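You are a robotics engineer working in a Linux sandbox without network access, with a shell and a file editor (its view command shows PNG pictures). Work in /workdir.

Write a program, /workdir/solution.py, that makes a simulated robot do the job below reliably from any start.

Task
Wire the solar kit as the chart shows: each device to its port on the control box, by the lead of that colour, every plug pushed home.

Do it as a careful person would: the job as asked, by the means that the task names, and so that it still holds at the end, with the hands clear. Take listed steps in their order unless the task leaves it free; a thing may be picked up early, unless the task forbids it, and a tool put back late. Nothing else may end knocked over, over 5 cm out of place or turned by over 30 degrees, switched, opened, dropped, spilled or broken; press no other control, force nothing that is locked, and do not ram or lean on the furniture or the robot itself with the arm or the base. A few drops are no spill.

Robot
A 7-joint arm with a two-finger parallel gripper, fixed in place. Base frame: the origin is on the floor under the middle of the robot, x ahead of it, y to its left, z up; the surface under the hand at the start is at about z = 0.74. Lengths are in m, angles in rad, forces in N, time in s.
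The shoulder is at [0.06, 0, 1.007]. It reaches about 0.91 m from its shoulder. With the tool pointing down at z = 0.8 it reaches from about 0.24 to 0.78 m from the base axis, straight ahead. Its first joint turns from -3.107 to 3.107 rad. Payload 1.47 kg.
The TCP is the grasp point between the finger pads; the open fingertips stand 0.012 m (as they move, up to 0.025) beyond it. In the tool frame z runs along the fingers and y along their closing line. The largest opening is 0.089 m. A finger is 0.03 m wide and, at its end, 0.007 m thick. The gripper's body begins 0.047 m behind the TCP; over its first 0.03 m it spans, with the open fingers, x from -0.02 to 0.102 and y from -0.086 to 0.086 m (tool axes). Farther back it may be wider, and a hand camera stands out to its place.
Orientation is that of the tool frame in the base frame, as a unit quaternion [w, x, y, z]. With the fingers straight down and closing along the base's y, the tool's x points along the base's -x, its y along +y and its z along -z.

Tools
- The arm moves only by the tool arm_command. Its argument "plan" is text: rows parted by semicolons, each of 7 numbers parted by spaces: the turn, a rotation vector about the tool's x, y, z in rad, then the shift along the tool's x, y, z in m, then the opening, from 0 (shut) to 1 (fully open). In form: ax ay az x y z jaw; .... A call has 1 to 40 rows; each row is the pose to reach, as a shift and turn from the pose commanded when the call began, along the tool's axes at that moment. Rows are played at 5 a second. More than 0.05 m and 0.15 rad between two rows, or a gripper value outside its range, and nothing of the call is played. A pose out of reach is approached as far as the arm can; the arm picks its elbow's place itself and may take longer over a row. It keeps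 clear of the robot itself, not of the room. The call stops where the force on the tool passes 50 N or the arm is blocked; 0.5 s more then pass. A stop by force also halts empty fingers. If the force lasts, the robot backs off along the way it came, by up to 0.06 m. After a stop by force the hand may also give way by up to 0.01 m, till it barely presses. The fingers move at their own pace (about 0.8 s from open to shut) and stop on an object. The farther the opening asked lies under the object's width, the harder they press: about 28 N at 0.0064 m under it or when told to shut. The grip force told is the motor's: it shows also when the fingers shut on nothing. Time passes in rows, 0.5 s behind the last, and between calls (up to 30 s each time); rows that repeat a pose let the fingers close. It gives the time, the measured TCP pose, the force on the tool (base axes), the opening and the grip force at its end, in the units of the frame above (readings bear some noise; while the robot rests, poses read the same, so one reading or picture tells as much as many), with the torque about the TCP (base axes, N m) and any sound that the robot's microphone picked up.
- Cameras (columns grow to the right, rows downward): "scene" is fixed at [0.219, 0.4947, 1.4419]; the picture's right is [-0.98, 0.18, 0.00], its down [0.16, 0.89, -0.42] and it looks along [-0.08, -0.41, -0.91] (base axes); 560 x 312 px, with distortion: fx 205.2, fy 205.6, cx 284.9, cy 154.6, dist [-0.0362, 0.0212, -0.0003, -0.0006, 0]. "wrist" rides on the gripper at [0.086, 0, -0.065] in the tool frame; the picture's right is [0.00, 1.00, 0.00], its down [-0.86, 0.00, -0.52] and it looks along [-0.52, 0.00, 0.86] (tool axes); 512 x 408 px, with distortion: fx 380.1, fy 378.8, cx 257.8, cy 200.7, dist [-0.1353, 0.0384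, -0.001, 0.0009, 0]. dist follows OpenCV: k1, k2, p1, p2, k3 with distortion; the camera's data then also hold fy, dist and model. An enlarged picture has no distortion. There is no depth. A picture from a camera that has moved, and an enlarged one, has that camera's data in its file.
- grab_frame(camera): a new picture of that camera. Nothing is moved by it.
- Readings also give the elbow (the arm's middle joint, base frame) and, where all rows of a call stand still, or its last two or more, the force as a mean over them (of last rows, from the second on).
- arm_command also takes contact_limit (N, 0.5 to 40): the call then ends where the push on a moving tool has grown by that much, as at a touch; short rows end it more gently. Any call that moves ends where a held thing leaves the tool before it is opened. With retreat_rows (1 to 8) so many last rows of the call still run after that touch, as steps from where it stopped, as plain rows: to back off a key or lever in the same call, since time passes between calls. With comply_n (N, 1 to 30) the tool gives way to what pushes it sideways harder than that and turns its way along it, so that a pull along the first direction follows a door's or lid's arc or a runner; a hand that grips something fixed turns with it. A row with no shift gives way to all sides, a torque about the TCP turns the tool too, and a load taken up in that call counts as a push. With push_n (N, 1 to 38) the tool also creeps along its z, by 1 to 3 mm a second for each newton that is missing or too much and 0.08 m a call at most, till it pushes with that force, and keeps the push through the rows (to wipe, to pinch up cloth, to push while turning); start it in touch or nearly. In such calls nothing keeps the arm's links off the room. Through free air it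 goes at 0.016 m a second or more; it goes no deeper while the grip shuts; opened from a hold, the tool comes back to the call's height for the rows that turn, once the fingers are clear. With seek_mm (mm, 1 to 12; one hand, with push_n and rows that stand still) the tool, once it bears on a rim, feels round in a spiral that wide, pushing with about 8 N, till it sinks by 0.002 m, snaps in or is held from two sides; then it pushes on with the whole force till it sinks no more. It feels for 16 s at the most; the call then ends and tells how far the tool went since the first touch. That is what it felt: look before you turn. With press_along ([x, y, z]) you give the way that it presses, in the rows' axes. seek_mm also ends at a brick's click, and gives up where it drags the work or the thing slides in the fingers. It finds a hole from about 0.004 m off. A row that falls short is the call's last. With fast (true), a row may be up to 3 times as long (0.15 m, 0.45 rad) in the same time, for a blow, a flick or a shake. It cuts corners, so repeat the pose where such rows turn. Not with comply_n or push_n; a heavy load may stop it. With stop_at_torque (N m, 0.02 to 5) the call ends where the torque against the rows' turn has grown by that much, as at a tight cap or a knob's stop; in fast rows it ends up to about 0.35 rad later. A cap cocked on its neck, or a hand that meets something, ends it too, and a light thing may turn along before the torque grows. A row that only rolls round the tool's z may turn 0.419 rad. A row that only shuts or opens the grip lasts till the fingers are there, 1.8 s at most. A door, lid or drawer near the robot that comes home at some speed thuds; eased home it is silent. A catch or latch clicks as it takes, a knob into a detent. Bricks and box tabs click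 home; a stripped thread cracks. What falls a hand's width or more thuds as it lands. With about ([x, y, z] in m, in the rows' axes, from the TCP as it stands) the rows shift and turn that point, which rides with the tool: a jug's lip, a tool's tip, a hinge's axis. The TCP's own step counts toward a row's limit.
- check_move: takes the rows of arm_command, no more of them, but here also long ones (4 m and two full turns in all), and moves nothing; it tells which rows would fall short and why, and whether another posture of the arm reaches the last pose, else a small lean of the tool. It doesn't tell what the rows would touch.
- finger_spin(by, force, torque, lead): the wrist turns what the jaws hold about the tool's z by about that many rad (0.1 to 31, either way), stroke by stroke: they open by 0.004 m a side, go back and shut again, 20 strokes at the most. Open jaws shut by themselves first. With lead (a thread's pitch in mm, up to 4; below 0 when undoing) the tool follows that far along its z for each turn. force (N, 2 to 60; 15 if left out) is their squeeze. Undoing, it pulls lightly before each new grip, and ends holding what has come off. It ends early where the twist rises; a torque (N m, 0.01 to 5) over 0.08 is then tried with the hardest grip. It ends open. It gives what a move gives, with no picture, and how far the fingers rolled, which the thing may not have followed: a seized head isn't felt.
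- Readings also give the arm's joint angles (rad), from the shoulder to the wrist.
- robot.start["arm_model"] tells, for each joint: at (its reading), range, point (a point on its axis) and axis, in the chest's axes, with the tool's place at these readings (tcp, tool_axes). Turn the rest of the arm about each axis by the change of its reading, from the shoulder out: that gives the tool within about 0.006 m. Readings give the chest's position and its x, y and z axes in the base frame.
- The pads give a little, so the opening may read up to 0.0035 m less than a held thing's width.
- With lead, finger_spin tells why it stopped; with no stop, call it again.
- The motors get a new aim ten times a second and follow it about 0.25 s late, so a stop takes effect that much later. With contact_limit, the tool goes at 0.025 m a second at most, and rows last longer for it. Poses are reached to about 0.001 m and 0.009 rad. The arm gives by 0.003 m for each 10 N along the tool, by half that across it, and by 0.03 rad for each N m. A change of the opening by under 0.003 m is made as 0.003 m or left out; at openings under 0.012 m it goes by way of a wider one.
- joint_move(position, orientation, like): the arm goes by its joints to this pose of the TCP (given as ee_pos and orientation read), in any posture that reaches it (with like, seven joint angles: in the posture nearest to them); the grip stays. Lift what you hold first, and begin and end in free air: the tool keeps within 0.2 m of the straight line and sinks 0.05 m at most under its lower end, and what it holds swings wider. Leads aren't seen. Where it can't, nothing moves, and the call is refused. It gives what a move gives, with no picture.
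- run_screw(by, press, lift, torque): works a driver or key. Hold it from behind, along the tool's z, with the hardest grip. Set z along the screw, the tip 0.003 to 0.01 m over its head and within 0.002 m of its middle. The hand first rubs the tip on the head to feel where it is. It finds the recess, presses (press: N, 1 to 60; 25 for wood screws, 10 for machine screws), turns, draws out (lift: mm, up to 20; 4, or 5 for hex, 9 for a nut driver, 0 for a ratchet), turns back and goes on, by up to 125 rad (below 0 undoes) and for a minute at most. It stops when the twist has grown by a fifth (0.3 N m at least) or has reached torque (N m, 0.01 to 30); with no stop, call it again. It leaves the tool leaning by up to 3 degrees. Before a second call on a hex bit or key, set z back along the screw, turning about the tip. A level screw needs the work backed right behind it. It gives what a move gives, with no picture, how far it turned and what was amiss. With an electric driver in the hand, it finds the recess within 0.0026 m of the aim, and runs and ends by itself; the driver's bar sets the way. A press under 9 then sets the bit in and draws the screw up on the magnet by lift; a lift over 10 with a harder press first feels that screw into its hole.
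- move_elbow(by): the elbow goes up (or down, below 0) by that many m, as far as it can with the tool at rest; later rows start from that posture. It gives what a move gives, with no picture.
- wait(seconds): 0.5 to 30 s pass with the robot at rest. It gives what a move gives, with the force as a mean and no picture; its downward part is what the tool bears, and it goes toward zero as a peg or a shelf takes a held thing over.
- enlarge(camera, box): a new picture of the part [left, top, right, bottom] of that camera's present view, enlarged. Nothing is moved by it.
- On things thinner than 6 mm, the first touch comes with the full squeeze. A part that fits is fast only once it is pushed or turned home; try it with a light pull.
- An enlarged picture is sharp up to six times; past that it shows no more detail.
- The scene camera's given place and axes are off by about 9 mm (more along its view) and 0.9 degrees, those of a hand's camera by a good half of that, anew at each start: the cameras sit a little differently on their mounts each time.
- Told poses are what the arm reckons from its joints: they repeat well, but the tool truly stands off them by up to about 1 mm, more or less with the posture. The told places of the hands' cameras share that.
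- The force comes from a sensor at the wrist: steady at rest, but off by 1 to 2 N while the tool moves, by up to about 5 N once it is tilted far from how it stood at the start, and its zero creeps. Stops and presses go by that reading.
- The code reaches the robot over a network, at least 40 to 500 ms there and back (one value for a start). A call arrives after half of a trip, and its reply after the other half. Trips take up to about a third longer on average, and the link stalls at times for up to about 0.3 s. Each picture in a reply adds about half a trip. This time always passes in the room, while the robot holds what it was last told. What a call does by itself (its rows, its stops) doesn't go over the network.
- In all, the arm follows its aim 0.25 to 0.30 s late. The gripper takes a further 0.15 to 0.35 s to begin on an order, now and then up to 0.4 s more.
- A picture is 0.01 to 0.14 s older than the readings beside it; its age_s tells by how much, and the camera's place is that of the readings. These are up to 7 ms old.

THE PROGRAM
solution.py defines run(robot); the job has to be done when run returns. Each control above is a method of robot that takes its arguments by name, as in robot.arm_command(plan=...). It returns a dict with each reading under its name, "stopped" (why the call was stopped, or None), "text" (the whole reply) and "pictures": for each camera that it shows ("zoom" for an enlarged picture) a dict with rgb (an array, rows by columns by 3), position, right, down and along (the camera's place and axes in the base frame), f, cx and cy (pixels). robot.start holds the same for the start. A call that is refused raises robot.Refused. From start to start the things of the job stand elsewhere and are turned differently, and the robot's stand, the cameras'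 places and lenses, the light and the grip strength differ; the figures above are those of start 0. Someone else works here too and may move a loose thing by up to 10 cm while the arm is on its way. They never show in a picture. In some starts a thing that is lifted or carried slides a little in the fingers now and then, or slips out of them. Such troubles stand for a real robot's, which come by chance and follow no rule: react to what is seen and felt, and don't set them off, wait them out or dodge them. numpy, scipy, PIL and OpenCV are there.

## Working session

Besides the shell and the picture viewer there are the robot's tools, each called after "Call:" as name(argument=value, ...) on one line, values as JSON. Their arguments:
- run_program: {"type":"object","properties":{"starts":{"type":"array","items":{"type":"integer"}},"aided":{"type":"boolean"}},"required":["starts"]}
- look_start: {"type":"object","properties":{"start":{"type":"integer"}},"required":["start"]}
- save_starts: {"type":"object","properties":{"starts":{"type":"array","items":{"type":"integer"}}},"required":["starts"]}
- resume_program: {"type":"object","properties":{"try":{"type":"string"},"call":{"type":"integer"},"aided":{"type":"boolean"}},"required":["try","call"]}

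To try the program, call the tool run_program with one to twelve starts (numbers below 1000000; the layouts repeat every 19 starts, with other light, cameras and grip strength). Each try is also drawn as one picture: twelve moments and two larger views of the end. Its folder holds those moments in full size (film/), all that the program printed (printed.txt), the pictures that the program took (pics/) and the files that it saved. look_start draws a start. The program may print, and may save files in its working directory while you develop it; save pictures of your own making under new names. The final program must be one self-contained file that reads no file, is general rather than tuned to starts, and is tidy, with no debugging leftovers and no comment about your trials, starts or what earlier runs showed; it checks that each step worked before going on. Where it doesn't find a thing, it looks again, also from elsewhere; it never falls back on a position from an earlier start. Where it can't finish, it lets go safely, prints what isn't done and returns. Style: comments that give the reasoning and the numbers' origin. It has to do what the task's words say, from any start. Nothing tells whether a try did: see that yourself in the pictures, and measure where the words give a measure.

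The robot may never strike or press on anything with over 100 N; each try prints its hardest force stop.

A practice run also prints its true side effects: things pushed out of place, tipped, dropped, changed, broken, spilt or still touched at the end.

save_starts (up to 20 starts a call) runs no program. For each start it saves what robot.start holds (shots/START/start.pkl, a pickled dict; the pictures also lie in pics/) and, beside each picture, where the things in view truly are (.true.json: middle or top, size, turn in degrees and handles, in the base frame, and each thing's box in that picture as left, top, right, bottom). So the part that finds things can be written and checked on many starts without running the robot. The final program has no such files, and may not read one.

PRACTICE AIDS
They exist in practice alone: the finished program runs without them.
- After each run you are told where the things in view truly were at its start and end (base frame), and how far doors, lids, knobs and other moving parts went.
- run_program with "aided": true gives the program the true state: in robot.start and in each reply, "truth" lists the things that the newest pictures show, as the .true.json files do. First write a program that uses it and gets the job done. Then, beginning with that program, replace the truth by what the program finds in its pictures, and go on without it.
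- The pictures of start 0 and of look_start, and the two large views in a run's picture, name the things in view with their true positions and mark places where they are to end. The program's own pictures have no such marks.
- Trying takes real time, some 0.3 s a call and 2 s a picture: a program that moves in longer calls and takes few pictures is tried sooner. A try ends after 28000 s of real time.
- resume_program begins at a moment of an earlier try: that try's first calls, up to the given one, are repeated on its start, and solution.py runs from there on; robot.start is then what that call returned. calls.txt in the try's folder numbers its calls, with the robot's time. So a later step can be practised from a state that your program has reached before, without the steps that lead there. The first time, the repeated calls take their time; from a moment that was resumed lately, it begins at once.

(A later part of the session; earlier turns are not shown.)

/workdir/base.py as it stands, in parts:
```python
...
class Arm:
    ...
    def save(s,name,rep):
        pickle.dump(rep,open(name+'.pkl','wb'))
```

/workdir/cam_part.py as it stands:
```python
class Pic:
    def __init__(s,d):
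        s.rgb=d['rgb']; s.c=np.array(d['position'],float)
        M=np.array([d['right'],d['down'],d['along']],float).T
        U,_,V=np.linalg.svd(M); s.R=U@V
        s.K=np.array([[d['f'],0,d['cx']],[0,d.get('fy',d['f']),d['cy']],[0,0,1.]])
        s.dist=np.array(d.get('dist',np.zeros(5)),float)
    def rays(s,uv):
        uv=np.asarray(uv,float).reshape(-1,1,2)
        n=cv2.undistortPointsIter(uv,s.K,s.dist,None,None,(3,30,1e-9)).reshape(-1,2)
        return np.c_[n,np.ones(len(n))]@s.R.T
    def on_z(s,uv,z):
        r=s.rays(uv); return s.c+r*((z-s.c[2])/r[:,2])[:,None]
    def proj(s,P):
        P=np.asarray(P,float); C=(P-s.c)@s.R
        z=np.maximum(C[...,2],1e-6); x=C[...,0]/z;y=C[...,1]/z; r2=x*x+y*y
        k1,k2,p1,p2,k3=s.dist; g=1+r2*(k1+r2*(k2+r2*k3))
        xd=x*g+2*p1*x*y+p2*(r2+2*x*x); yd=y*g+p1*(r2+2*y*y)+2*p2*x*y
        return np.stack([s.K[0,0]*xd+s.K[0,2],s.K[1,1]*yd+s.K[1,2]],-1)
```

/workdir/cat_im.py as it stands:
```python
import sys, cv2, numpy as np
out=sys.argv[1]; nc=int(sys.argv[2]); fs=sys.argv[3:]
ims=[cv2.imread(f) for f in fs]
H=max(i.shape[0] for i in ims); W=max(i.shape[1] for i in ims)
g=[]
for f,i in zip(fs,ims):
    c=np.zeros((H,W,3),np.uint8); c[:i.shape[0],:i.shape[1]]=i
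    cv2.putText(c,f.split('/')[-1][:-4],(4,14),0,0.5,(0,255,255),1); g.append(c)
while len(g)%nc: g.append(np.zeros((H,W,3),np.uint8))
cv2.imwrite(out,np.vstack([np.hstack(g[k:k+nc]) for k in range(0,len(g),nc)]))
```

```bash
mkdir -p /workdir/src; cd /workdir; cat > src/arm.py <<'E'
import numpy as np, cv2, pickle, time
from scipy.spatial.transform import Rotation

UP = np.array([0.0, 0.0, 1.0])
FULL_OPENING = 0.089
MAST = np.array([-0.10, 0.18])


def unit(v):
    v = np.asarray(v, float)
    return v / np.linalg.norm(v, axis=-1, keepdims=True)


def heading(yaw):
    return np.array([np.cos(yaw), np.sin(yaw), 0.0])


def wrap(a):
    return (a + np.pi) % (2 * np.pi) - np.pi


def turn(rotvec):
    return Rotation.from_rotvec(rotvec).as_matrix()


def turn_of(R):
    return Rotation.from_matrix(R).as_rotvec()


def from_quat(q):
    return Rotation.from_quat([q[1], q[2], q[3], q[0]]).as_matrix()


def tool(yaw, lean=0.0, roll=0.0):
    return Rotation.from_euler('ZXY', [yaw, roll, -lean]).as_matrix() @ np.diag([-1.0, 1.0, -1.0])


class Kinematics:
    def __init__(self, start):
        m = start['arm_model']
        chest, axes = np.array(start['chest position']), np.array(start['chest axes']).T
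        self.at, self.limits = np.array(m['at']), np.array(m['range'])
        self.points = np.array(m['point']) @ axes.T + chest
        self.axes = unit(np.array(m['axis']) @ axes.T)
        self.tcp = axes @ m['tcp'] + chest
        self.tool = Rotation.from_matrix(axes @ np.array(m['tool_axes']).T).as_matrix()
        self.cross = np.array([np.cross(np.eye(3), a) for a in self.axes])

    def chain(self, Q):
        n = len(Q)
        R, t = np.tile(np.eye(3), (n, 1, 1)), np.zeros((n, 3))
        points, axes = np.empty((n, 7, 3)), np.empty((n, 7, 3))
        for i, K in enumerate(self.cross):
            points[:, i], axes[:, i] = R @ self.points[i] + t, R @ self.axes[i]
            a = (Q[:, i] - self.at[i])[:, None, None]
            R = R @ (np.eye(3) + np.sin(a) * K + (1 - np.cos(a)) * (K @ K))
            t = points[:, i] - R @ self.points[i]
        p = R @ self.tcp + t
        J = np.concatenate([np.cross(axes, p[:, None] - points), axes], 2).transpose(0, 2, 1)
        return p, R @ self.tool, J, points

    def track(self, Q, p, R, steps):
        for k in range(steps + 1):
            now, Rn, J, points = self.chain(Q)
            e = np.c_[p - now, turn_of(R @ Rn.transpose(0, 2, 1))]
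            if k == steps:
                return Q, np.abs(e).max(1) < 2e-3, points
            Jt = J.transpose(0, 2, 1)
            d = (Jt @ np.linalg.solve(J @ Jt + 2e-5 * np.eye(6), e[..., None]))[..., 0]
            Q = Q + d / np.maximum(1, np.abs(d).max(1, keepdims=True) / 0.4)

    def room(self, Q, points):
        joints = np.minimum(Q - self.limits[:, 0], self.limits[:, 1] - Q).min(1)
        elbow = points[:, 3]
        mast = np.linalg.norm(elbow[:, :2] - MAST, axis=1)
        return np.minimum.reduce([joints, (elbow[:, 2] - 1.06) * 4, (mast - 0.13) * 6, (Q[:, 3] - 0.55),
                                  np.full(len(Q), 0.4)])

    def postures(self, p, R):
        az = np.arctan2(p[1], p[0] - 0.06)
        seeds = np.array([[az + a, b, -a, 2.2, 0, 0.7, 0] for a in np.arange(-2.5, 2.6, 0.5)
                          for b in (-0.9, -0.5, -0.2, 0.2, 0.5, 0.9)])
        seeds[:, 6] = wrap(az - np.arctan2(R[1, 0], R[0, 0]))
        Q, ok, _ = self.track(seeds, p, R, 25)
        Q = Q[ok]
        if not len(Q):
            return Q
        null = np.linalg.svd(self.chain(Q)[2])[2][:, -1]
        Q = np.vstack([Q + s * null for s in (-0.4, -0.2, 0, 0.2, 0.4)])
        Q, ok, points = self.track(Q, p, R, 4)
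        Q[:, ::2] = wrap(Q[:, ::2])
        Q = Q[ok & (self.room(Q, points) > 0.02) & (np.abs(Q[:, 4]) < 1.9)]
        return Q[np.unique(np.round(Q / 0.15), axis=0, return_index=True)[1]]

    def follow(self, Q, poses):
        room = np.full(len(Q), np.inf)
        for p, R in poses:
            Q, ok, points = self.track(Q, p, R, 2)
            room = np.minimum(room, np.where(ok, self.room(Q, points), -1))
        return Q, room


def between(p, R, way, step=0.04, swing=0.13):
    out = []
    for p1, R1 in way:
        rv = turn_of(R.T @ R1)
        n = max(1, int(np.ceil(max(np.linalg.norm(p1 - p) / step, np.linalg.norm(rv) / swing))))
        out += [(p + (p1 - p) * k / n, R @ turn(rv * k / n)) for k in range(1, n + 1)]
        p, R = p1, R1
    return out


class Arm:
    def __init__(self, robot):
        self.robot, self.kin = robot, Kinematics(robot.start)
        self.note(robot.start)
        self.p, self.R = self.at, self.axes
        self.jaw = min(self.opening, FULL_OPENING)

    def note(self, reply):
        self.reply = reply
        self.at, self.axes = np.array(reply['ee_pos']), from_quat(reply['orientation'])
        self.q, self.opening = np.array(reply['joint angles']), reply['opening']
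        self.force = np.array(reply['ft_force'])

    def plan(self, poses, jaw):
        return '; '.join(' '.join('%.5f' % v for v in (*turn_of(self.R.T @ R), *self.R.T @ (p - self.p),
                                                      jaw / FULL_OPENING)) for p, R in poses)

    def play(self, poses, jaw=None, **options):
        self.jaw = self.jaw if jaw is None else jaw
        while poses:
            part, poses = poses[:40], poses[40:]
            self.note(self.robot.arm_command(plan=self.plan(part, self.jaw), **options))
            self.p, self.R = part[-1]
            if self.reply['stopped'] or np.linalg.norm(self.at - self.p) > 0.006:
                print('STOP', self.reply['stopped'], np.round(self.at - self.p, 4))
                self.p, self.R = self.at, self.axes
                return False
        return True

    def move(self, way, jaw=None, step=0.04, **options):
        return self.play(between(self.p, self.R, [(np.array(p, float), R) for p, R in way], step), jaw, **options)

    def grip(self, jaw):
        return self.play([(self.p, self.R)], jaw)

    def jump(self, p, R, q):
        x, y, z, w = Rotation.from_matrix(R).as_quat()
        try:
            self.note(self.robot.joint_move(position=[float(v) for v in p], like=[float(v) for v in q],
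                                            orientation=[float(v) for v in (w, x, y, z)]))
        except self.robot.Refused as e:
            print('REFUSED', e)
            return False
        self.p, self.R = np.array(p, float), R
        return True

    def reach(self, p, R, then=()):
        p = np.array(p, float)
        Q = self.kin.postures(p, R)
        if not len(Q):
            print('no posture', p)
            return False
        room = self.kin.follow(Q, [(p, R)] + between(p, R, then))[1]
        score = np.minimum(room, 0.3) * 10 - np.abs(Q - self.q).max(1) * 0.3
        q = Q[np.argmax(score)]
        ok = self.jump(p, R, q)
        print('reach', np.round(p, 3), 'room %.2f' % room[np.argmax(score)], np.round(q, 2), np.round(self.q, 2), self.reply['t'])
        return ok
E
cat > ex3.py <<'E'
def run(robot):
    a=Arm(robot); shots=[]
    def snap(zoom=None):
        g=robot.grab_frame(camera='wrist'); d=dict(p=a.at,R=a.axes,pic=g['pictures']['wrist'],truth=g.get('truth'),zooms=[])
        for b in zoom or []:
            d['zooms'].append(robot.enlarge(camera='wrist',box=b)['pictures']['zoom'])
        shots.append(d)
    for y in (0.42,0.28,0.12,-0.03,-0.15,-0.27):
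        a.reach((0.47,y,0.86),tool(0,0.3)); snap([[156,100,356,260]])
    for y in (-0.2,0.0,0.15,0.35):
        a.reach((0.42,y,0.96),tool(0,0.0)); snap([[128,150,384,354]])
    for yaw,lean,roll in ((0.6,0.1,0),(-0.6,0.1,0),(0,0.1,0.4),(0,0.1,-0.4),(0,-0.3,0),(0,0.5,0)):
        R=tool(yaw,lean,roll); along=R@np.array([-0.52,0,0.86]); c=np.array([0.55,0.12,0.78])-along*0.3
        a.reach(c-R@np.array([0.086,0,-0.065]),R); snap()
    a.reach((0.42,0.1,0.96),tool(0,0.0))
    for j in (0.06,0.03,0.013,0.0):
        a.grip(j); print(a.opening); snap([[156,248,356,408]])
    pickle.dump(shots,open('shots.pkl','wb'))
E
cat src/arm.py ex3.py > solution.py
```

```text
(no output)
```

Call:
run_program(starts=[0], aided=true)

```text
start 0: the program ran to its end; ended at 60 s after 55 calls; force stops 0; side effects: none; picture: runs/005_start0/film.png
truly, at the start (base frame, m): yellow lead middle [0.465, 0.361, 0.742]; yellow plug middle [0.433, 0.226, 0.747], turned 176.0 degrees; yellow plug middle [0.477, 0.222, 0.747], turned 176.0 degrees; red lead middle [0.416, -0.225, 0.743]; red plug middle [0.327, -0.114, 0.747], turned 29.0 degrees; red plug middle [0.368, -0.096, 0.747], turned 32.0 degrees; blue lead middle [0.269, 0.205, 0.742]; blue plug middle [0.293, 0.068, 0.746], turned -161.0 degrees; blue plug middle [0.335, 0.083, 0.746], turned -161.0 degrees; green lead middle [0.491, 0.258, 0.743]; green plug middle [0.411, 0.145, 0.746], turned -168.0 degrees; green plug middle [0.455, 0.155, 0.746], turned -168.0 degrees; white lead middle [0.373, -0.1, 0.743]; white plug middle [0.385, 0.038, 0.745], turned -14.0 degrees; white plug middle [0.429, 0.027, 0.745], turned -14.0 degrees; control box middle [0.613, 0.119, 0.793], turned -99.0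 degrees
truly, at the end (base frame, m): yellow lead middle [0.465, 0.361, 0.742]; yellow plug middle [0.433, 0.226, 0.747], turned 176.0 degrees; yellow plug middle [0.477, 0.222, 0.747], turned 176.0 degrees; red lead middle [0.416, -0.225, 0.743]; red plug middle [0.327, -0.114, 0.747], turned 29.0 degrees; red plug middle [0.368, -0.096, 0.747], turned 32.0 degrees; blue lead middle [0.269, 0.205, 0.742]; blue plug middle [0.293, 0.068, 0.746], turned -161.0 degrees; blue plug middle [0.335, 0.083, 0.746], turned -161.0 degrees; green lead middle [0.491, 0.258, 0.743]; green plug middle [0.411, 0.145, 0.746], turned -168.0 degrees; green plug middle [0.455, 0.155, 0.746], turned -168.0 degrees; white lead middle [0.373, -0.1, 0.743]; white plug middle [0.385, 0.038, 0.745], turned -14.0 degrees; white plug middle [0.429, 0.027, 0.745], turned -14.0 degrees; control box middle [0.613, 0.119, 0.793], turned -99.0 degrees
reach [0.47 0.42 0.86] room 0.40 [ 0.85  0.39  0.01  1.92 -0.37  0.67 -2.01] [ 0.82  0.39  0.04  1.91 -0.39  0.68 -2.  ] 2.3
reach [0.47 0.28 0.86] room 0.40 [ 0.51  0.11  0.13  2.32 -0.41  0.5  -2.17] [ 0.52  0.11  0.11  2.32 -0.4   0.5  -2.18] 4.0
reach [0.47 0.12 0.86] room 0.40 [ 0.56 -0.12 -0.28  2.61 -0.32  0.37 -2.58] [ 0.55 -0.12 -0.26  2.61 -0.31  0.37 -2.58] 5.7
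reach [ 0.47 -0.03  0.86] room 0.34 [ 1.   -0.37 -1.16  2.64 -0.71  0.44 -2.71] [ 0.99 -0.37 -1.16  2.64 -0.7   0.44 -2.72] 7.8
reach [ 0.47 -0.15  0.86] room 0.40 [-1.71 -0.32  1.36  2.52  0.85  0.55  2.12] [-1.69 -0.3   1.35  2.52  0.83  0.53  2.14] 14.4
reach [ 0.47 -0.27  0.86] room 0.40 [-1.4   0.13  0.78  2.35  0.19  0.46  2.34] [-1.35  0.13  0.72  2.35  0.21  0.46  2.33] 16.4
reach [ 0.42 -0.2   0.96] room 0.40 [-0.79 -0.19  0.27  2.26  0.06  1.07  2.59] [-0.8  -0.19  0.28  2.26  0.06  1.06  2.59] 18.2
reach [0.42 0.   0.96] room 0.40 [-1.86  0.84  2.11  2.37 -0.72  1.36 -2.52] [-1.82  0.89  2.09  2.36 -0.76  1.39 -2.49] 25.4
reach [0.42 0.15 0.96] room 0.40 [-1.49  0.62  2.06  2.3  -0.57  1.23 -2.27] [-1.44  0.67  2.04  2.29 -0.63  1.27 -2.22] 27.1
reach [0.42 0.35 0.96] room 0.40 [-1.89 -0.13  2.64  1.92  0.07  1.1  -2.42] [-1.77 -0.14  2.51  1.92  0.1   1.11 -2.44] 29.2
reach [0.477 0.07  0.965] room 0.32 [ 2.44  0.31 -2.36  2.29  0.32  1.01  2.45] [ 2.3   0.36 -2.24  2.28  0.39  1.03  2.39] 36.8
reach [0.477 0.17  0.965] room 0.40 [ 1.92 -0.52 -1.31  2.13 -0.65  1.2  -1.65] [ 1.9  -0.49 -1.31  2.13 -0.61  1.19 -1.67] 42.3
reach [0.461 0.048 0.95 ] room 0.29 [ 1.25 -0.78 -1.19  2.42 -0.41  0.94 -2.76] [ 1.25 -0.78 -1.18  2.42 -0.42  0.94 -2.76] 44.5
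reach [0.461 0.192 0.95 ] room 0.40 [ 1.    0.04 -0.37  2.06 -0.39  1.23 -2.37] [ 1.01  0.05 -0.38  2.05 -0.39  1.23 -2.37] 46.5
reach [0.54  0.12  0.985] room 0.40 [ 2.41 -0.8  -1.73  1.51 -0.59  1.74 -2.45] [ 2.42 -0.82 -1.71  1.5  -0.62  1.76 -2.43] 49.2
reach [0.396 0.12  0.916] room 0.35 [ 1.37 -0.97 -0.91  2.81 -1.31  1.01 -1.81] [ 1.32 -0.92 -0.88  2.81 -1.28  0.96 -1.82] 51.6
reach [0.42 0.1  0.96] room 0.40 [ 1.54 -0.74 -1.06  2.34 -0.66  1.3  -2.31] [ 1.52 -0.71 -1.04  2.34 -0.63  1.28 -2.34] 53.4
0.06
0.0301
0.0128
0.0
```

```bash
cd /workdir; ls $(ls -d runs/* | tail -1)/pics/*.png | xargs -n1 basename | tr '\n' ' '
```

```text
000_scene.png 000_wrist.png 002_wrist.png 003_zoom.png 005_wrist.png 006_zoom.png 009_wrist.png 010_zoom.png 012_wrist.png 013_zoom.png 016_wrist.png 017_zoom.png 019_wrist.png 020_zoom.png 022_wrist.png 023_zoom.png 026_wrist.png 027_zoom.png 029_wrist.png 030_zoom.png 032_wrist.png 033_zoom.png 036_wrist.png 039_wrist.png 041_wrist.png 043_wrist.png 046_wrist.png 048_wrist.png 052_wrist.png 053_zoom.png 055_wrist.png 056_zoom.png 058_wrist.png 059_zoom.png 061_wrist.png 062_zoom.png 
```

```bash
cd /workdir/runs/005_start0/pics; python3 /workdir/cat_im.py /workdir/v/a.png 3 016_wrist.png 017_zoom.png 019_wrist.png 020_zoom.png 022_wrist.png 026_wrist.png 058_wrist.png 059_zoom.png 062_zoom.png
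```

```text
(no output)
```

View /workdir/v/a.png

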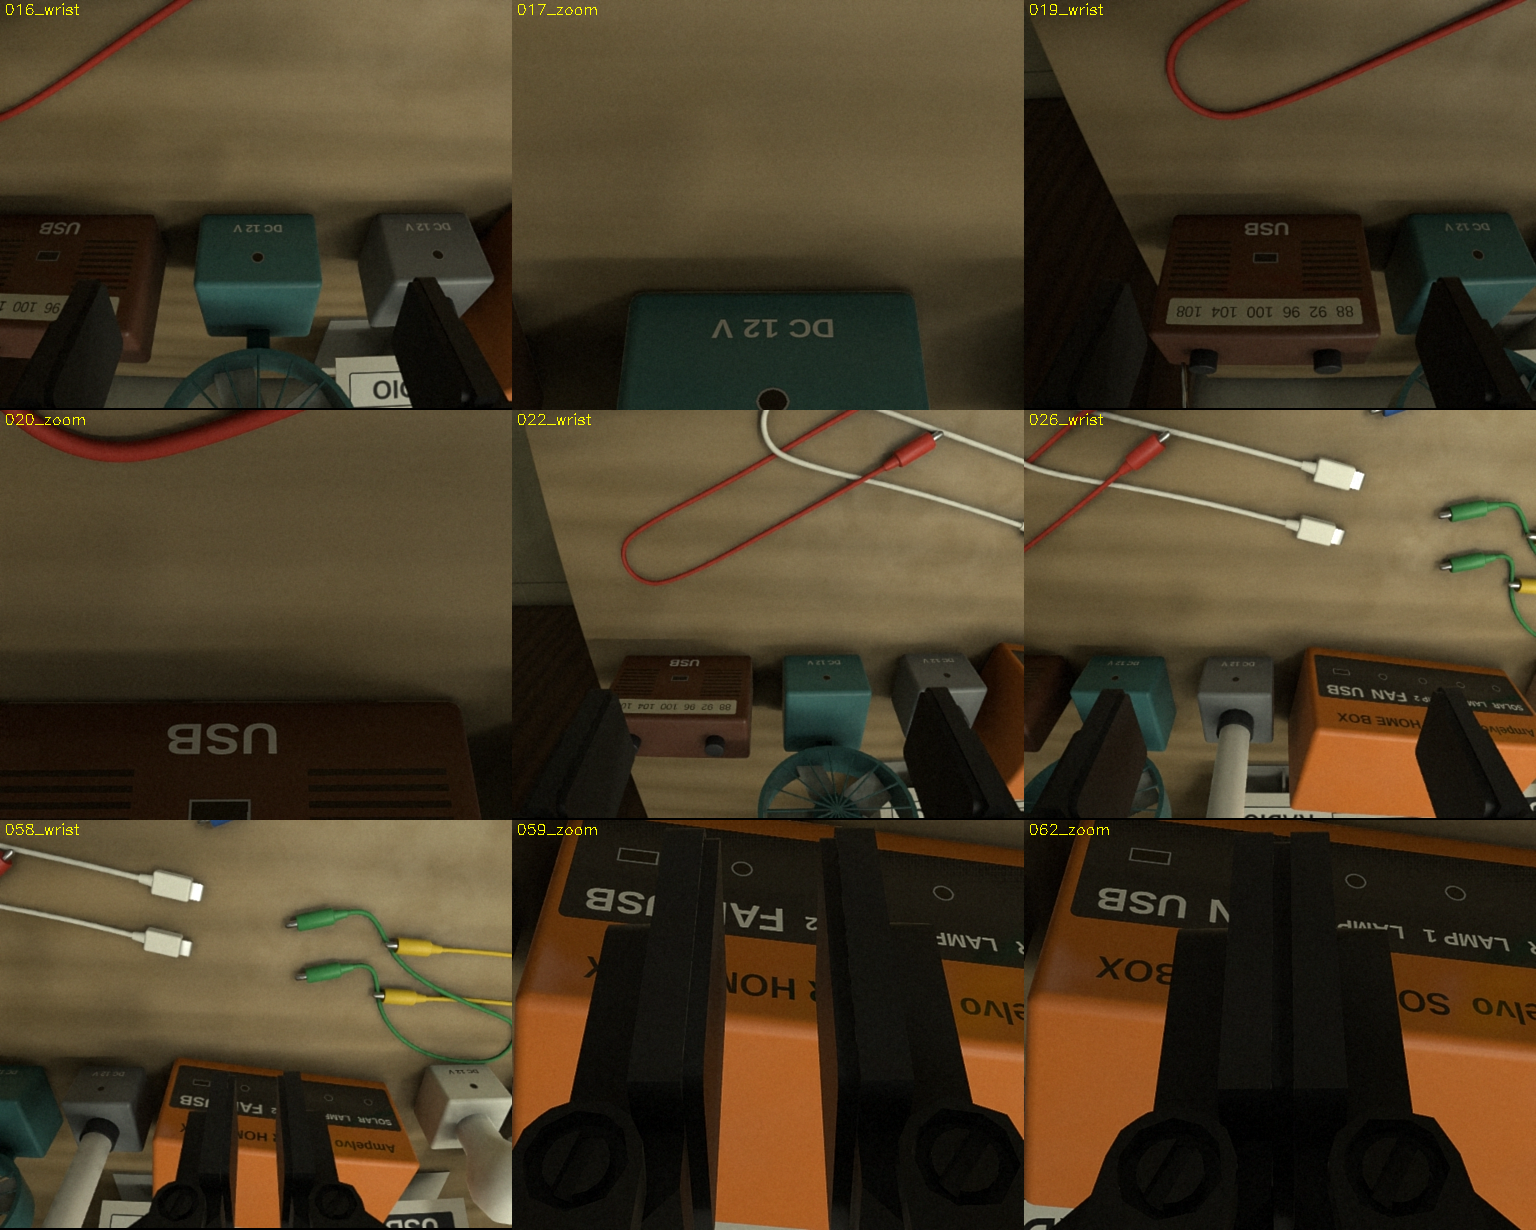

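```bash
cd /workdir; cat > t2.py <<'E'
exec(open('src/arm.py').read()); exec(open('cam_part.py').read())
from scipy.optimize import least_squares
import itertools
np.set_printoptions(precision=4,suppress=True,linewidth=150)
S=pickle.load(open('runs/005_start0/shots.pkl','rb'))[:17]
P=[Pic(s['pic']) for s in S]
for s,p in list(zip(S,P))[:3]: print(s['R'].T@(p.c-s['p']), (s['R'].T@p.R).ravel())
sift=cv2.SIFT_create(1500,contrastThreshold=0.02)
F=[]
for p in P:
    g=cv2.cvtColor(p.rgb,cv2.COLOR_RGB2GRAY); m=np.full(g.shape,255,np.uint8); m[270:,:135]=0; m[270:,380:]=0
    k,d=sift.detectAndCompute(g,m); F.append((p.rays(np.array([x.pt for x in k])-0.25)@p.R,d))
M=[]
bf=cv2.BFMatcher()
for i,j in itertools.combinations(range(len(P)),2):
    mm=[a for a,b in bf.knnMatch(F[i][1],F[j][1],k=2) if a.distance<0.75*b.distance]
    for a in mm: M.append((i,j,*F[i][0][a.queryIdx],*F[j][0][a.trainIdx]))
M=np.array(M); I=M[:,0].astype(int);J=M[:,1].astype(int); A=M[:,2:5];B=M[:,5:8]
C=np.array([p.c for p in P]); RR=np.array([p.R for p in P])
def geo(x):
    R=RR@turn(x[3:]); c=C+RR@x[:3]
    a=unit(np.einsum('nij,nj->ni',R[I],A)); b=unit(np.einsum('nij,nj->ni',R[J],B)); d=c[J]-c[I]
    n=np.cross(a,b); nn=np.linalg.norm(n,axis=1)
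    ta=np.einsum('ni,ni->n',np.cross(d,b),n)/nn**2
    return np.einsum('ni,ni->n',d,n)/nn, ta, c[I]+a*ta[:,None]
e,ta,X=geo(np.zeros(6)); ok=(abs(e)<0.012)&(ta>0.1)&(ta<0.6)&(X[:,2]>0.72)
print(len(M),ok.sum())
for sel,name in ((ok,'all'),(ok&(I>=6),'rot'),(ok&(I>=10),'rot only')):
    r=least_squares(lambda x:np.r_[geo(x)[0][sel]/0.0005,x/np.r_[[0.005]*3,[0.009]*3]],np.zeros(6),loss='cauchy',x_scale=0.005)
    print(name,sel.sum(),r.x, np.median(abs(geo(r.x)[0][sel])), np.sqrt(np.diag(np.linalg.inv(r.jac.T@r.jac))))
    X=geo(r.x)[2][sel]; print(np.histogram(X[:,2],np.arange(0.73,0.76,0.002))[0])
    if name=='all': np.save('he0.npy',r.x)
E
python3 t2.py
```

```text
[ 0.0871  0.0004 -0.0651] [-0.001  -0.8571 -0.5151  1.     -0.0015  0.0007 -0.0014 -0.5151  0.8571]
[ 0.0867  0.0006 -0.0648] [-0.0016 -0.8567 -0.5159  1.     -0.0008 -0.0018  0.0011 -0.5159  0.8567]
[ 0.0867  0.0004 -0.0647] [-0.0033 -0.8559 -0.5172  1.     -0.0022 -0.0027  0.0012 -0.5172  0.8559]
5511 2823
all 2823 [ 0.0001 -0.0007 -0.0047 -0.0027  0.004   0.0055] 0.0003540277445976363 [0.0001 0.0001 0.0001 0.0004 0.0003 0.0003]
[ 16  22  29  31  40  67  83  82 163 133  69  75  32  18   9]
rot 2156 [ 0.0001 -0.0007 -0.0046 -0.0026  0.0039  0.0055] 0.00036038883706602013 [0.0002 0.0002 0.0002 0.0006 0.0005 0.0003]
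[ 12  14  19  21  27  58  63  62 115 108  43  38  18  11   4]
rot only 1330 [ 0.0006 -0.0008 -0.0035 -0.0033  0.003   0.007 ] 0.00032438925334472515 [0.0002 0.0002 0.0003 0.0007 0.0006 0.0005]
[ 4  9 11 13 11 34 37 17 52 62 21 17 11  6  2]
```

```bash
cd /workdir; cat > t3.py <<'E'
exec(open('src/arm.py').read()); exec(open('cam_part.py').read())
np.set_printoptions(precision=4,suppress=True,linewidth=150)
S=pickle.load(open('runs/005_start0/shots.pkl','rb'))[:17]
x=np.load('he0.npy')
def mk(d):
    p=Pic(d); p.c=p.c+p.R@x[:3]; p.R=p.R@turn(x[3:]); return p
P=[mk(s['pic']) for s in S]
def rect(p,o,e1,e2,w,h,res):
    a=(np.arange(w)-(w-1)/2)*res; b=(np.arange(h)-(h-1)/2)*res
    X=o+a[None,:,None]*e1+b[:,None,None]*e2
    uv=p.proj(X).astype(np.float32)
    return cv2.remap(p.rgb,uv[...,0],uv[...,1],cv2.INTER_CUBIC)
rows=[]
for i in (0,1,2,3,4,5,6,7,8,9):
    rows.append(rect(P[i],np.array([0.57,0.05,0.78]),np.array([0,-1.,0]),-UP,1700,170,0.0005))
im=np.vstack(rows); im=(255*(im/255.)**0.6).astype(np.uint8)
cv2.imwrite('v/a.png',im[:,:,::-1])
E
python3 t3.py
```

```text
(no output)
```

View /workdir/v/a.png

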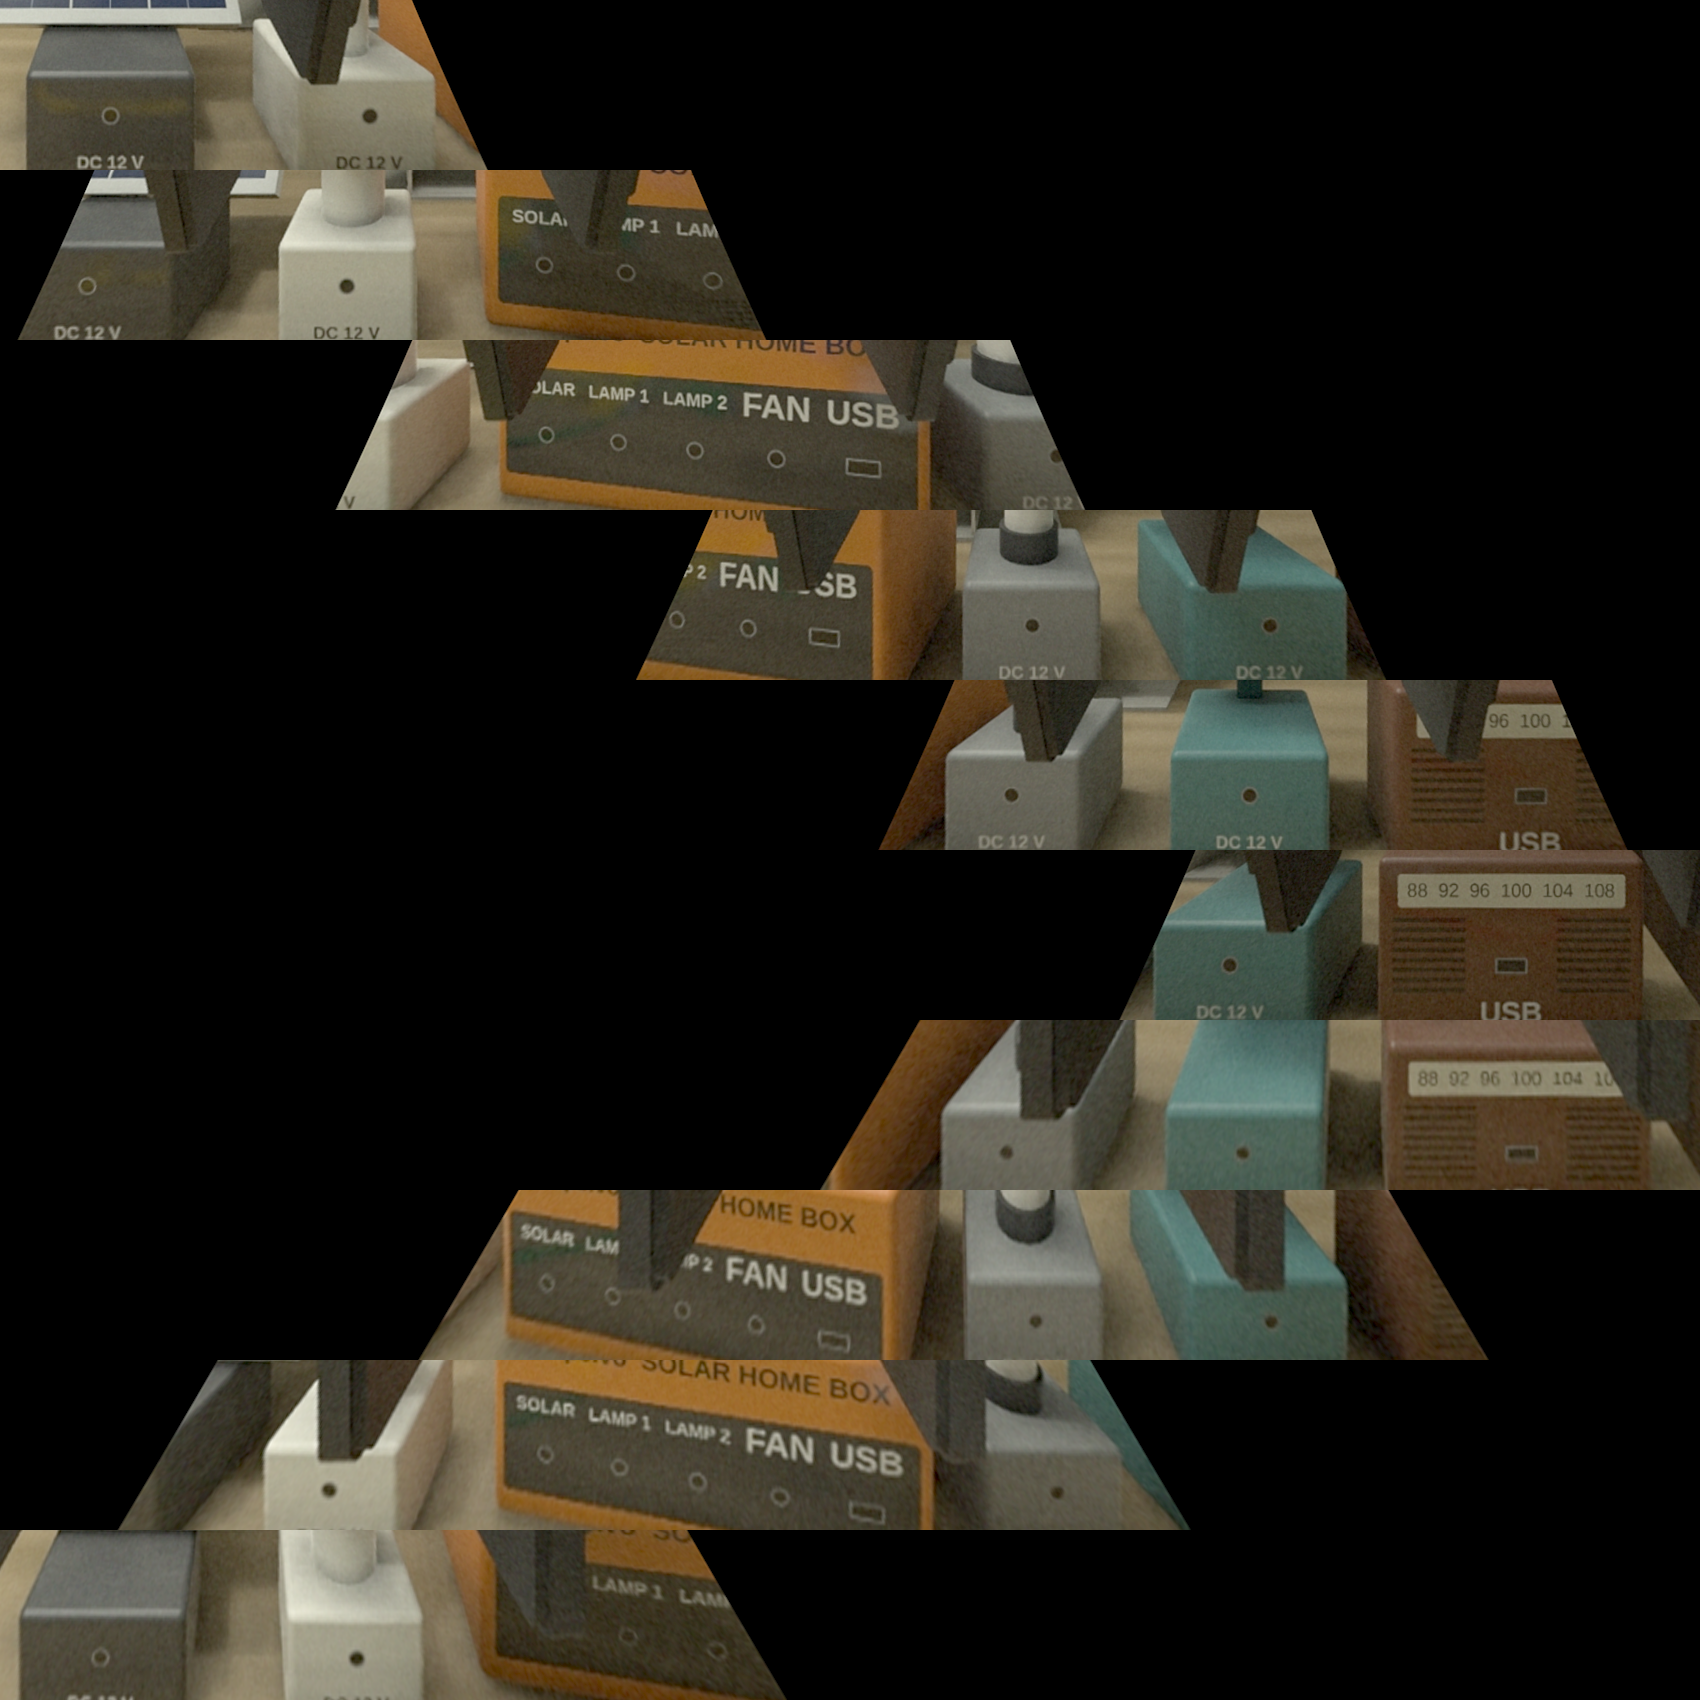

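```bash
cd /workdir; cat >> t3.py <<'E'
obs={'panel':[(0,110,115),(1,87,286),(9,100,1657)],'round':[(0,370,116),(1,347,286),(8,329,1490),(9,357,1658)],
'SOLAR':[(1,544,265),(2,546,435),(7,547,1283),(8,545,1454)],'L1':[(1,626,273),(2,618,442),(8,619,1467),(9,628,1636)],
'L2':[(1,713,281),(2,695,451),(3,677,620),(7,683,1310),(8,698,1481)],'FAN':[(2,776,459),(3,748,628),(7,756,1325),(8,780,1497)],
'USB':[(2,863,468),(3,824,637),(7,834,1341),(8,867,1512)],'tube':[(3,1032,625),(4,1011,795),(6,1006,1153),(7,1035,1321),(8,1057,1493)],
'fan':[(3,1270,625),(4,1249,795),(5,1230,965),(6,1242,1153),(7,1271,1322)],'radio':[(4,1531,796),(5,1511,965),(6,1521,1153)]}
for k,o in obs.items():
    A=np.zeros((3,3));b=np.zeros(3);L=[]
    for i,u,v in o:
        X=np.array([0.57,0.05-(u-849.5)*0.0005,0.78-(v-170*i-84.5)*0.0005]); d=unit(X-P[i].c); M=np.eye(3)-np.outer(d,d); A+=M;b+=M@P[i].c; L.append((M,P[i].c))
    X=np.linalg.solve(A,b); print(k,X,[round(1000*np.linalg.norm(M@(X-c)),1) for M,c in L])
E
python3 t3.py
```

```text
panel [0.5554 0.4202 0.7743] [np.float64(0.4), np.float64(0.5), np.float64(0.6)]
round [0.5546 0.2997 0.7747] [np.float64(0.3), np.float64(0.3), np.float64(0.3), np.float64(0.6)]
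SOLAR [0.5713 0.2024 0.7741] [np.float64(0.1), np.float64(0.1), np.float64(0.3), np.float64(0.2)]
L1 [0.565  0.1647 0.7743] [np.float64(0.3), np.float64(0.1), np.float64(0.2), np.float64(0.3)]
L2 [0.5588 0.127  0.7742] [np.float64(0.3), np.float64(0.3), np.float64(0.2), np.float64(0.3), np.float64(0.1)]
FAN [0.5522 0.0896 0.7747] [np.float64(0.1), np.float64(0.2), np.float64(0.2), np.float64(0.4)]
USB [0.5461 0.0521 0.7747] [np.float64(0.1), np.float64(0.2), np.float64(0.1), np.float64(0.2)]
tube [ 0.5537 -0.04    0.7749] [np.float64(0.5), np.float64(0.4), np.float64(0.5), np.float64(0.2), np.float64(0.5)]
fan [ 0.5538 -0.15    0.775 ] [np.float64(0.3), np.float64(0.4), np.float64(0.4), np.float64(0.5), np.float64(0.3)]
radio [ 0.5535 -0.2797  0.775 ] [np.float64(0.2), np.float64(0.4), np.float64(0.4)]
```

```bash
cd /workdir; cat > ex4.py <<'E'
def run(robot):
    np.set_printoptions(precision=4,suppress=True,linewidth=150)
    a=Arm(robot); shots=[]
    def px(pic,X):
        return Pic(pic).proj(np.array(X))
    def snap(cam,X,half):
        g=robot.grab_frame(camera=cam); u,v=px(g['pictures'][cam],X)
        z=robot.enlarge(camera=cam,box=[int(u-half),int(v-half*0.8),int(u+half),int(v+half*0.8)])
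        shots.append(dict(p=a.at,R=a.axes,pic=g['pictures'][cam],zoom=z['pictures']['zoom'],truth=g.get('truth')))
    def tr(name):
        print([ (t['centre'],t['yaw'],t['tilt']) for t in a.reply.get('truth',[]) if t['name'] in (name,'control box')])
    L=0.1
    c=np.array([0.335,0.083,0.7465]); yaw=np.radians(-71); d=heading(yaw)
    sh=c+d*0.0145
    g=sh-d*0.0245; g[2]=0.7675
    R=tool(yaw,L); sock=np.array([0.554,-0.04,0.775]); Ri=tool(0,L)
    pre=sock+np.array([-0.0245-0.0095-0.01,0,0.021])
    a.reach(g+UP*0.08,R,[(g,R),(g+UP*0.1,R),(pre+[-0.03,0,0.05],Ri),(pre,Ri)])
    snap('wrist',c,60)
    a.move([(g+UP*0.02,R)],jaw=0.03)
    a.move([(g,R)],contact_limit=8); print(a.at,a.force,a.reply['stopped'])
    snap('wrist',c,70)
    a.grip(0.0); print(a.reply['text'])
    snap('wrist',c,70)
    a.move([(g+UP*0.1,R)]); print(a.reply['text'])
    snap('wrist',c+UP*0.1,70); tr('blue plug')
    a.move([(pre+[-0.03,0,0.05],Ri),(pre,Ri)]); print(a.reply['text'])
    snap('wrist',sock-[0.02,0,0],60); snap('scene',sock,40); tr('blue plug')
    for k in range(1,15):
        x=0.008+k*0.001
        a.move([(pre+[x,0,0],Ri)]*3); print(k,a.at-pre,a.force,a.reply['ft_torque'],a.opening,a.reply.get('sound'),[l for l in a.reply['text'].split('\n') if 'sound' in l or 'click' in l])
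        if k in (3,8): snap('wrist',sock-[0.02,0,0],60)
        if a.force[0]<-35: break
    snap('wrist',sock-[0.02,0,0],60); snap('scene',sock,40); tr('blue plug')
    a.grip(0.022); a.move([(a.p+[-0.01,0,0.08],Ri)])
    snap('wrist',sock-[0.02,0,0],60); snap('scene',sock,40); tr('blue plug')
    pickle.dump(shots,open('shots.pkl','wb'))
E
cat src/arm.py cam_part.py ex4.py > solution.py
```

```text
(no output)
```

Call:
run_program(starts=[0], aided=true)

```text
start 0: the program ran to its end; ended at 35 s after 46 calls; force stops 0; side effects: none; picture: runs/006_start0/film.png
truly, at the start (base frame, m): yellow lead middle [0.465, 0.361, 0.742]; yellow plug middle [0.433, 0.226, 0.747], turned 176.0 degrees; yellow plug middle [0.477, 0.222, 0.747], turned 176.0 degrees; red lead middle [0.416, -0.225, 0.743]; red plug middle [0.327, -0.114, 0.747], turned 29.0 degrees; red plug middle [0.368, -0.096, 0.747], turned 32.0 degrees; blue lead middle [0.269, 0.205, 0.742]; blue plug middle [0.293, 0.068, 0.746], turned -161.0 degrees; blue plug middle [0.335, 0.083, 0.746], turned -161.0 degrees; green lead middle [0.491, 0.258, 0.743]; green plug middle [0.411, 0.145, 0.746], turned -168.0 degrees; green plug middle [0.455, 0.155, 0.746], turned -168.0 degrees; white lead middle [0.373, -0.1, 0.743]; white plug middle [0.385, 0.038, 0.745], turned -14.0 degrees; white plug middle [0.429, 0.027, 0.745], turned -14.0 degrees; control box middle [0.613, 0.119, 0.793], turned -99.0 degrees
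truly, at the end (base frame, m): yellow lead middle [0.465, 0.361, 0.742]; yellow plug middle [0.433, 0.226, 0.747], turned 176.0 degrees; yellow plug middle [0.477, 0.222, 0.747], turned 176.0 degrees; red lead middle [0.416, -0.225, 0.743]; red plug middle [0.327, -0.114, 0.747], turned 29.0 degrees; red plug middle [0.368, -0.096, 0.747], turned 32.0 degrees; blue lead middle [0.313, 0.006, 0.72]; blue plug middle [0.536, -0.04, 0.772], turned -89.0 degrees; green lead middle [0.491, 0.258, 0.743]; green plug middle [0.412, 0.145, 0.747], turned -168.0 degrees; green plug middle [0.455, 0.155, 0.746], turned -168.0 degrees; white lead middle [0.373, -0.1, 0.743]; white plug middle [0.385, 0.038, 0.745], turned -14.0 degrees; white plug middle [0.429, 0.027, 0.745], turned -14.0 degrees; control box middle [0.613, 0.119, 0.793], turned -99.0 degrees; wiring chart middle [0.817, 0.132, 0.891], turned -90.0 degrees
est position: [0.0001, -0.0, 1.0069]
chest axes: [[1.0, 0.0, 0.0], [0.0, 1.0, 0.0], [0.0, 0.0, 1.0]]
t: 8.7
ee_pos: [0.3314, 0.0922, 0.8683]
orientation: [0.039, 0.58, 0.813, -0.028]
ft_force: [-0.1, 0.0, 0.0]
ft_torque: [0.01, -0.01, 0.01]
opening: 0.0128
finger_force: 28.0
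joint angles: [1.093, -0.632, -0.721, 2.775, -0.609, 0.979, -1.049]
elbow: [0.0258, -0.141, 1.267]
joints allow a turn about the tool's z of: [4.887, -2.443]
chest position: [0.0001, -0.0, 1.0069]
chest axes: [[1.0, 0.0, 0.0], [0.0, 1.0, 0.0], [0.0, 0.0, 1.0]]
[([0.292, 0.068, 0.746], -161.0, 90), ([0.335, 0.083, 0.847], -161.0, 90), ([0.613, 0.119, 0.793], -99.0, 0)]
t: 12.2
ee_pos: [0.5098, -0.0399, 0.7958]
orientation: [0.051, -0.002, 0.999, -0.001]
ft_force: [-0.5, 0.3, -0.2]
ft_torque: [-0.03, -0.02, 0.0]
opening: 0.0128
finger_force: 27.6
joint angles: [1.754, -0.679, -1.85, 2.327, -1.009, 0.766, -2.536]
elbow: [0.1452, -0.1829, 1.226]
joints allow a turn about the tool's z of: [6.283, -0.524]
chest position: [0.0001, -0.0, 1.0069]
chest axes: [[1.0, 0.0, 0.0], [0.0, 1.0, 0.0], [0.0, 0.0, 1.0]]
[([0.236, 0.055, 0.54], 150.0, 12), ([0.52, -0.04, 0.774], -90.0, 90), ([0.613, 0.119, 0.793], -99.0, 0)]
1 [ 0.0091 -0.0002 -0.0006] [-0.1  0.3  0. ] [-0.02, 0.05, 0.0] 0.0128 None []
2 [ 0.0099 -0.0002  0.0005] [-0.3  0.1 -0.1] [-0.01, 0.03, 0.0] 0.0128 None []
3 [ 0.0106 -0.0004  0.0004] [-0.2  0.2 -0.1] [-0.01, 0.04, 0.0] 0.0128 None []
4 [0.0115 0.0002 0.0003] [-1.7 -0.3 -0.4] [-0.01, 0.04, -0.02] 0.0128 None []
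5 [0.012  0.0003 0.0002] [-3.   0.3  0.2] [-0.04, 0.06, 0.0] 0.0128 None []
6 [ 0.0121  0.0001 -0.0001] [-4.8  0.3  1.3] [-0.02, 0.11, 0.01] 0.0128 None []
7 [0.0122 0.     0.    ] [-7.9  0.5  2.6] [-0.03, 0.11, 0.02] 0.0128 None []
8 [0.0123 0.0001 0.    ] [-11.   -0.5   4.1] [-0.05, 0.14, -0.01] 0.0128 None []
9 [0.0123 0.0001 0.    ] [-11.1  -0.4   4. ] [-0.06, 0.13, -0.02] 0.0128 None []
10 [0.0123 0.0001 0.0001] [-13.5  -0.6   5.2] [-0.06, 0.17, 0.0] 0.0128 None []
STOP None [-0.0066  0.0001  0.0001]
11 [0.0124 0.0001 0.0001] [-15.8  -0.5   6. ] [-0.07, 0.2, -0.02] 0.0128 None []
12 [ 0.0185 -0.0004 -0.003 ] [-19.2  -2.9   1.8] [-0.22, 0.51, -0.1] 0.0128 None []
13 [ 0.0187 -0.0002 -0.0037] [-23.1  -4.5   2.1] [-0.06, 0.28, -0.19] 0.0128 None []
14 [ 0.0192 -0.0002 -0.0042] [-20.9  -3.5  -0.4] [-0.1, 0.61, -0.11] 0.0128 None []
[([0.537, -0.04, 0.772], -89.0, 101), ([0.613, 0.119, 0.793], -99.0, 0)]
[([0.536, -0.04, 0.772], -89.0, 101), ([0.613, 0.119, 0.793], -99.0, 0)]
```

```bash
cd /workdir; R=$(ls -d runs/* | tail -1); cat $R/printed.txt | grep -v -e chest -e elbow -e joint; python3 cat_im.py v/a.png 3 $R/pics/*zoom.png
```

```text
reach [0.332 0.092 0.847] room 0.30 [ 1.13 -0.58 -0.79  2.8  -0.66  0.9  -1.02] [ 1.08 -0.56 -0.74  2.8  -0.62  0.88 -1.05] 2.6
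[0.3311 0.092  0.7673] [0.  0.2 0.2] None
t: 7.1
ee_pos: [0.3313, 0.0922, 0.7675]
orientation: [0.039, 0.579, 0.814, -0.028]
ft_force: [0.0, 0.1, 0.2]
mean force: [0.05, 0.01, 0.19]
ft_torque: [-0.01, 0.01, 0.0]
opening: 0.0128
finger_force: 27.8
t: 8.7
ee_pos: [0.3314, 0.0922, 0.8683]
orientation: [0.039, 0.58, 0.813, -0.028]
ft_force: [-0.1, 0.0, 0.0]
ft_torque: [0.01, -0.01, 0.01]
opening: 0.0128
finger_force: 28.0
[([0.292, 0.068, 0.746], -161.0, 90), ([0.335, 0.083, 0.847], -161.0, 90), ([0.613, 0.119, 0.793], -99.0, 0)]
t: 12.2
ee_pos: [0.5098, -0.0399, 0.7958]
orientation: [0.051, -0.002, 0.999, -0.001]
ft_force: [-0.5, 0.3, -0.2]
ft_torque: [-0.03, -0.02, 0.0]
opening: 0.0128
finger_force: 27.6
[([0.236, 0.055, 0.54], 150.0, 12), ([0.52, -0.04, 0.774], -90.0, 90), ([0.613, 0.119, 0.793], -99.0, 0)]
1 [ 0.0091 -0.0002 -0.0006] [-0.1  0.3  0. ] [-0.02, 0.05, 0.0] 0.0128 None []
2 [ 0.0099 -0.0002  0.0005] [-0.3  0.1 -0.1] [-0.01, 0.03, 0.0] 0.0128 None []
3 [ 0.0106 -0.0004  0.0004] [-0.2  0.2 -0.1] [-0.01, 0.04, 0.0] 0.0128 None []
4 [0.0115 0.0002 0.0003] [-1.7 -0.3 -0.4] [-0.01, 0.04, -0.02] 0.0128 None []
5 [0.012  0.0003 0.0002] [-3.   0.3  0.2] [-0.04, 0.06, 0.0] 0.0128 None []
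6 [ 0.0121  0.0001 -0.0001] [-4.8  0.3  1.3] [-0.02, 0.11, 0.01] 0.0128 None []
7 [0.0122 0.     0.    ] [-7.9  0.5  2.6] [-0.03, 0.11, 0.02] 0.0128 None []
8 [0.0123 0.0001 0.    ] [-11.   -0.5   4.1] [-0.05, 0.14, -0.01] 0.0128 None []
9 [0.0123 0.0001 0.    ] [-11.1  -0.4   4. ] [-0.06, 0.13, -0.02] 0.0128 None []
10 [0.0123 0.0001 0.0001] [-13.5  -0.6   5.2] [-0.06, 0.17, 0.0] 0.0128 None []
STOP None [-0.0066  0.0001  0.0001]
11 [0.0124 0.0001 0.0001] [-15.8  -0.5   6. ] [-0.07, 0.2, -0.02] 0.0128 None []
12 [ 0.0185 -0.0004 -0.003 ] [-19.2  -2.9   1.8] [-0.22, 0.51, -0.1] 0.0128 None []
13 [ 0.0187 -0.0002 -0.0037] [-23.1  -4.5   2.1] [-0.06, 0.28, -0.19] 0.0128 None []
14 [ 0.0192 -0.0002 -0.0042] [-20.9  -3.5  -0.4] [-0.1, 0.61, -0.11] 0.0128 None []
[([0.537, -0.04, 0.772], -89.0, 101), ([0.613, 0.119, 0.793], -99.0, 0)]
[([0.536, -0.04, 0.772], -89.0, 101), ([0.613, 0.119, 0.793], -99.0, 0)]
```

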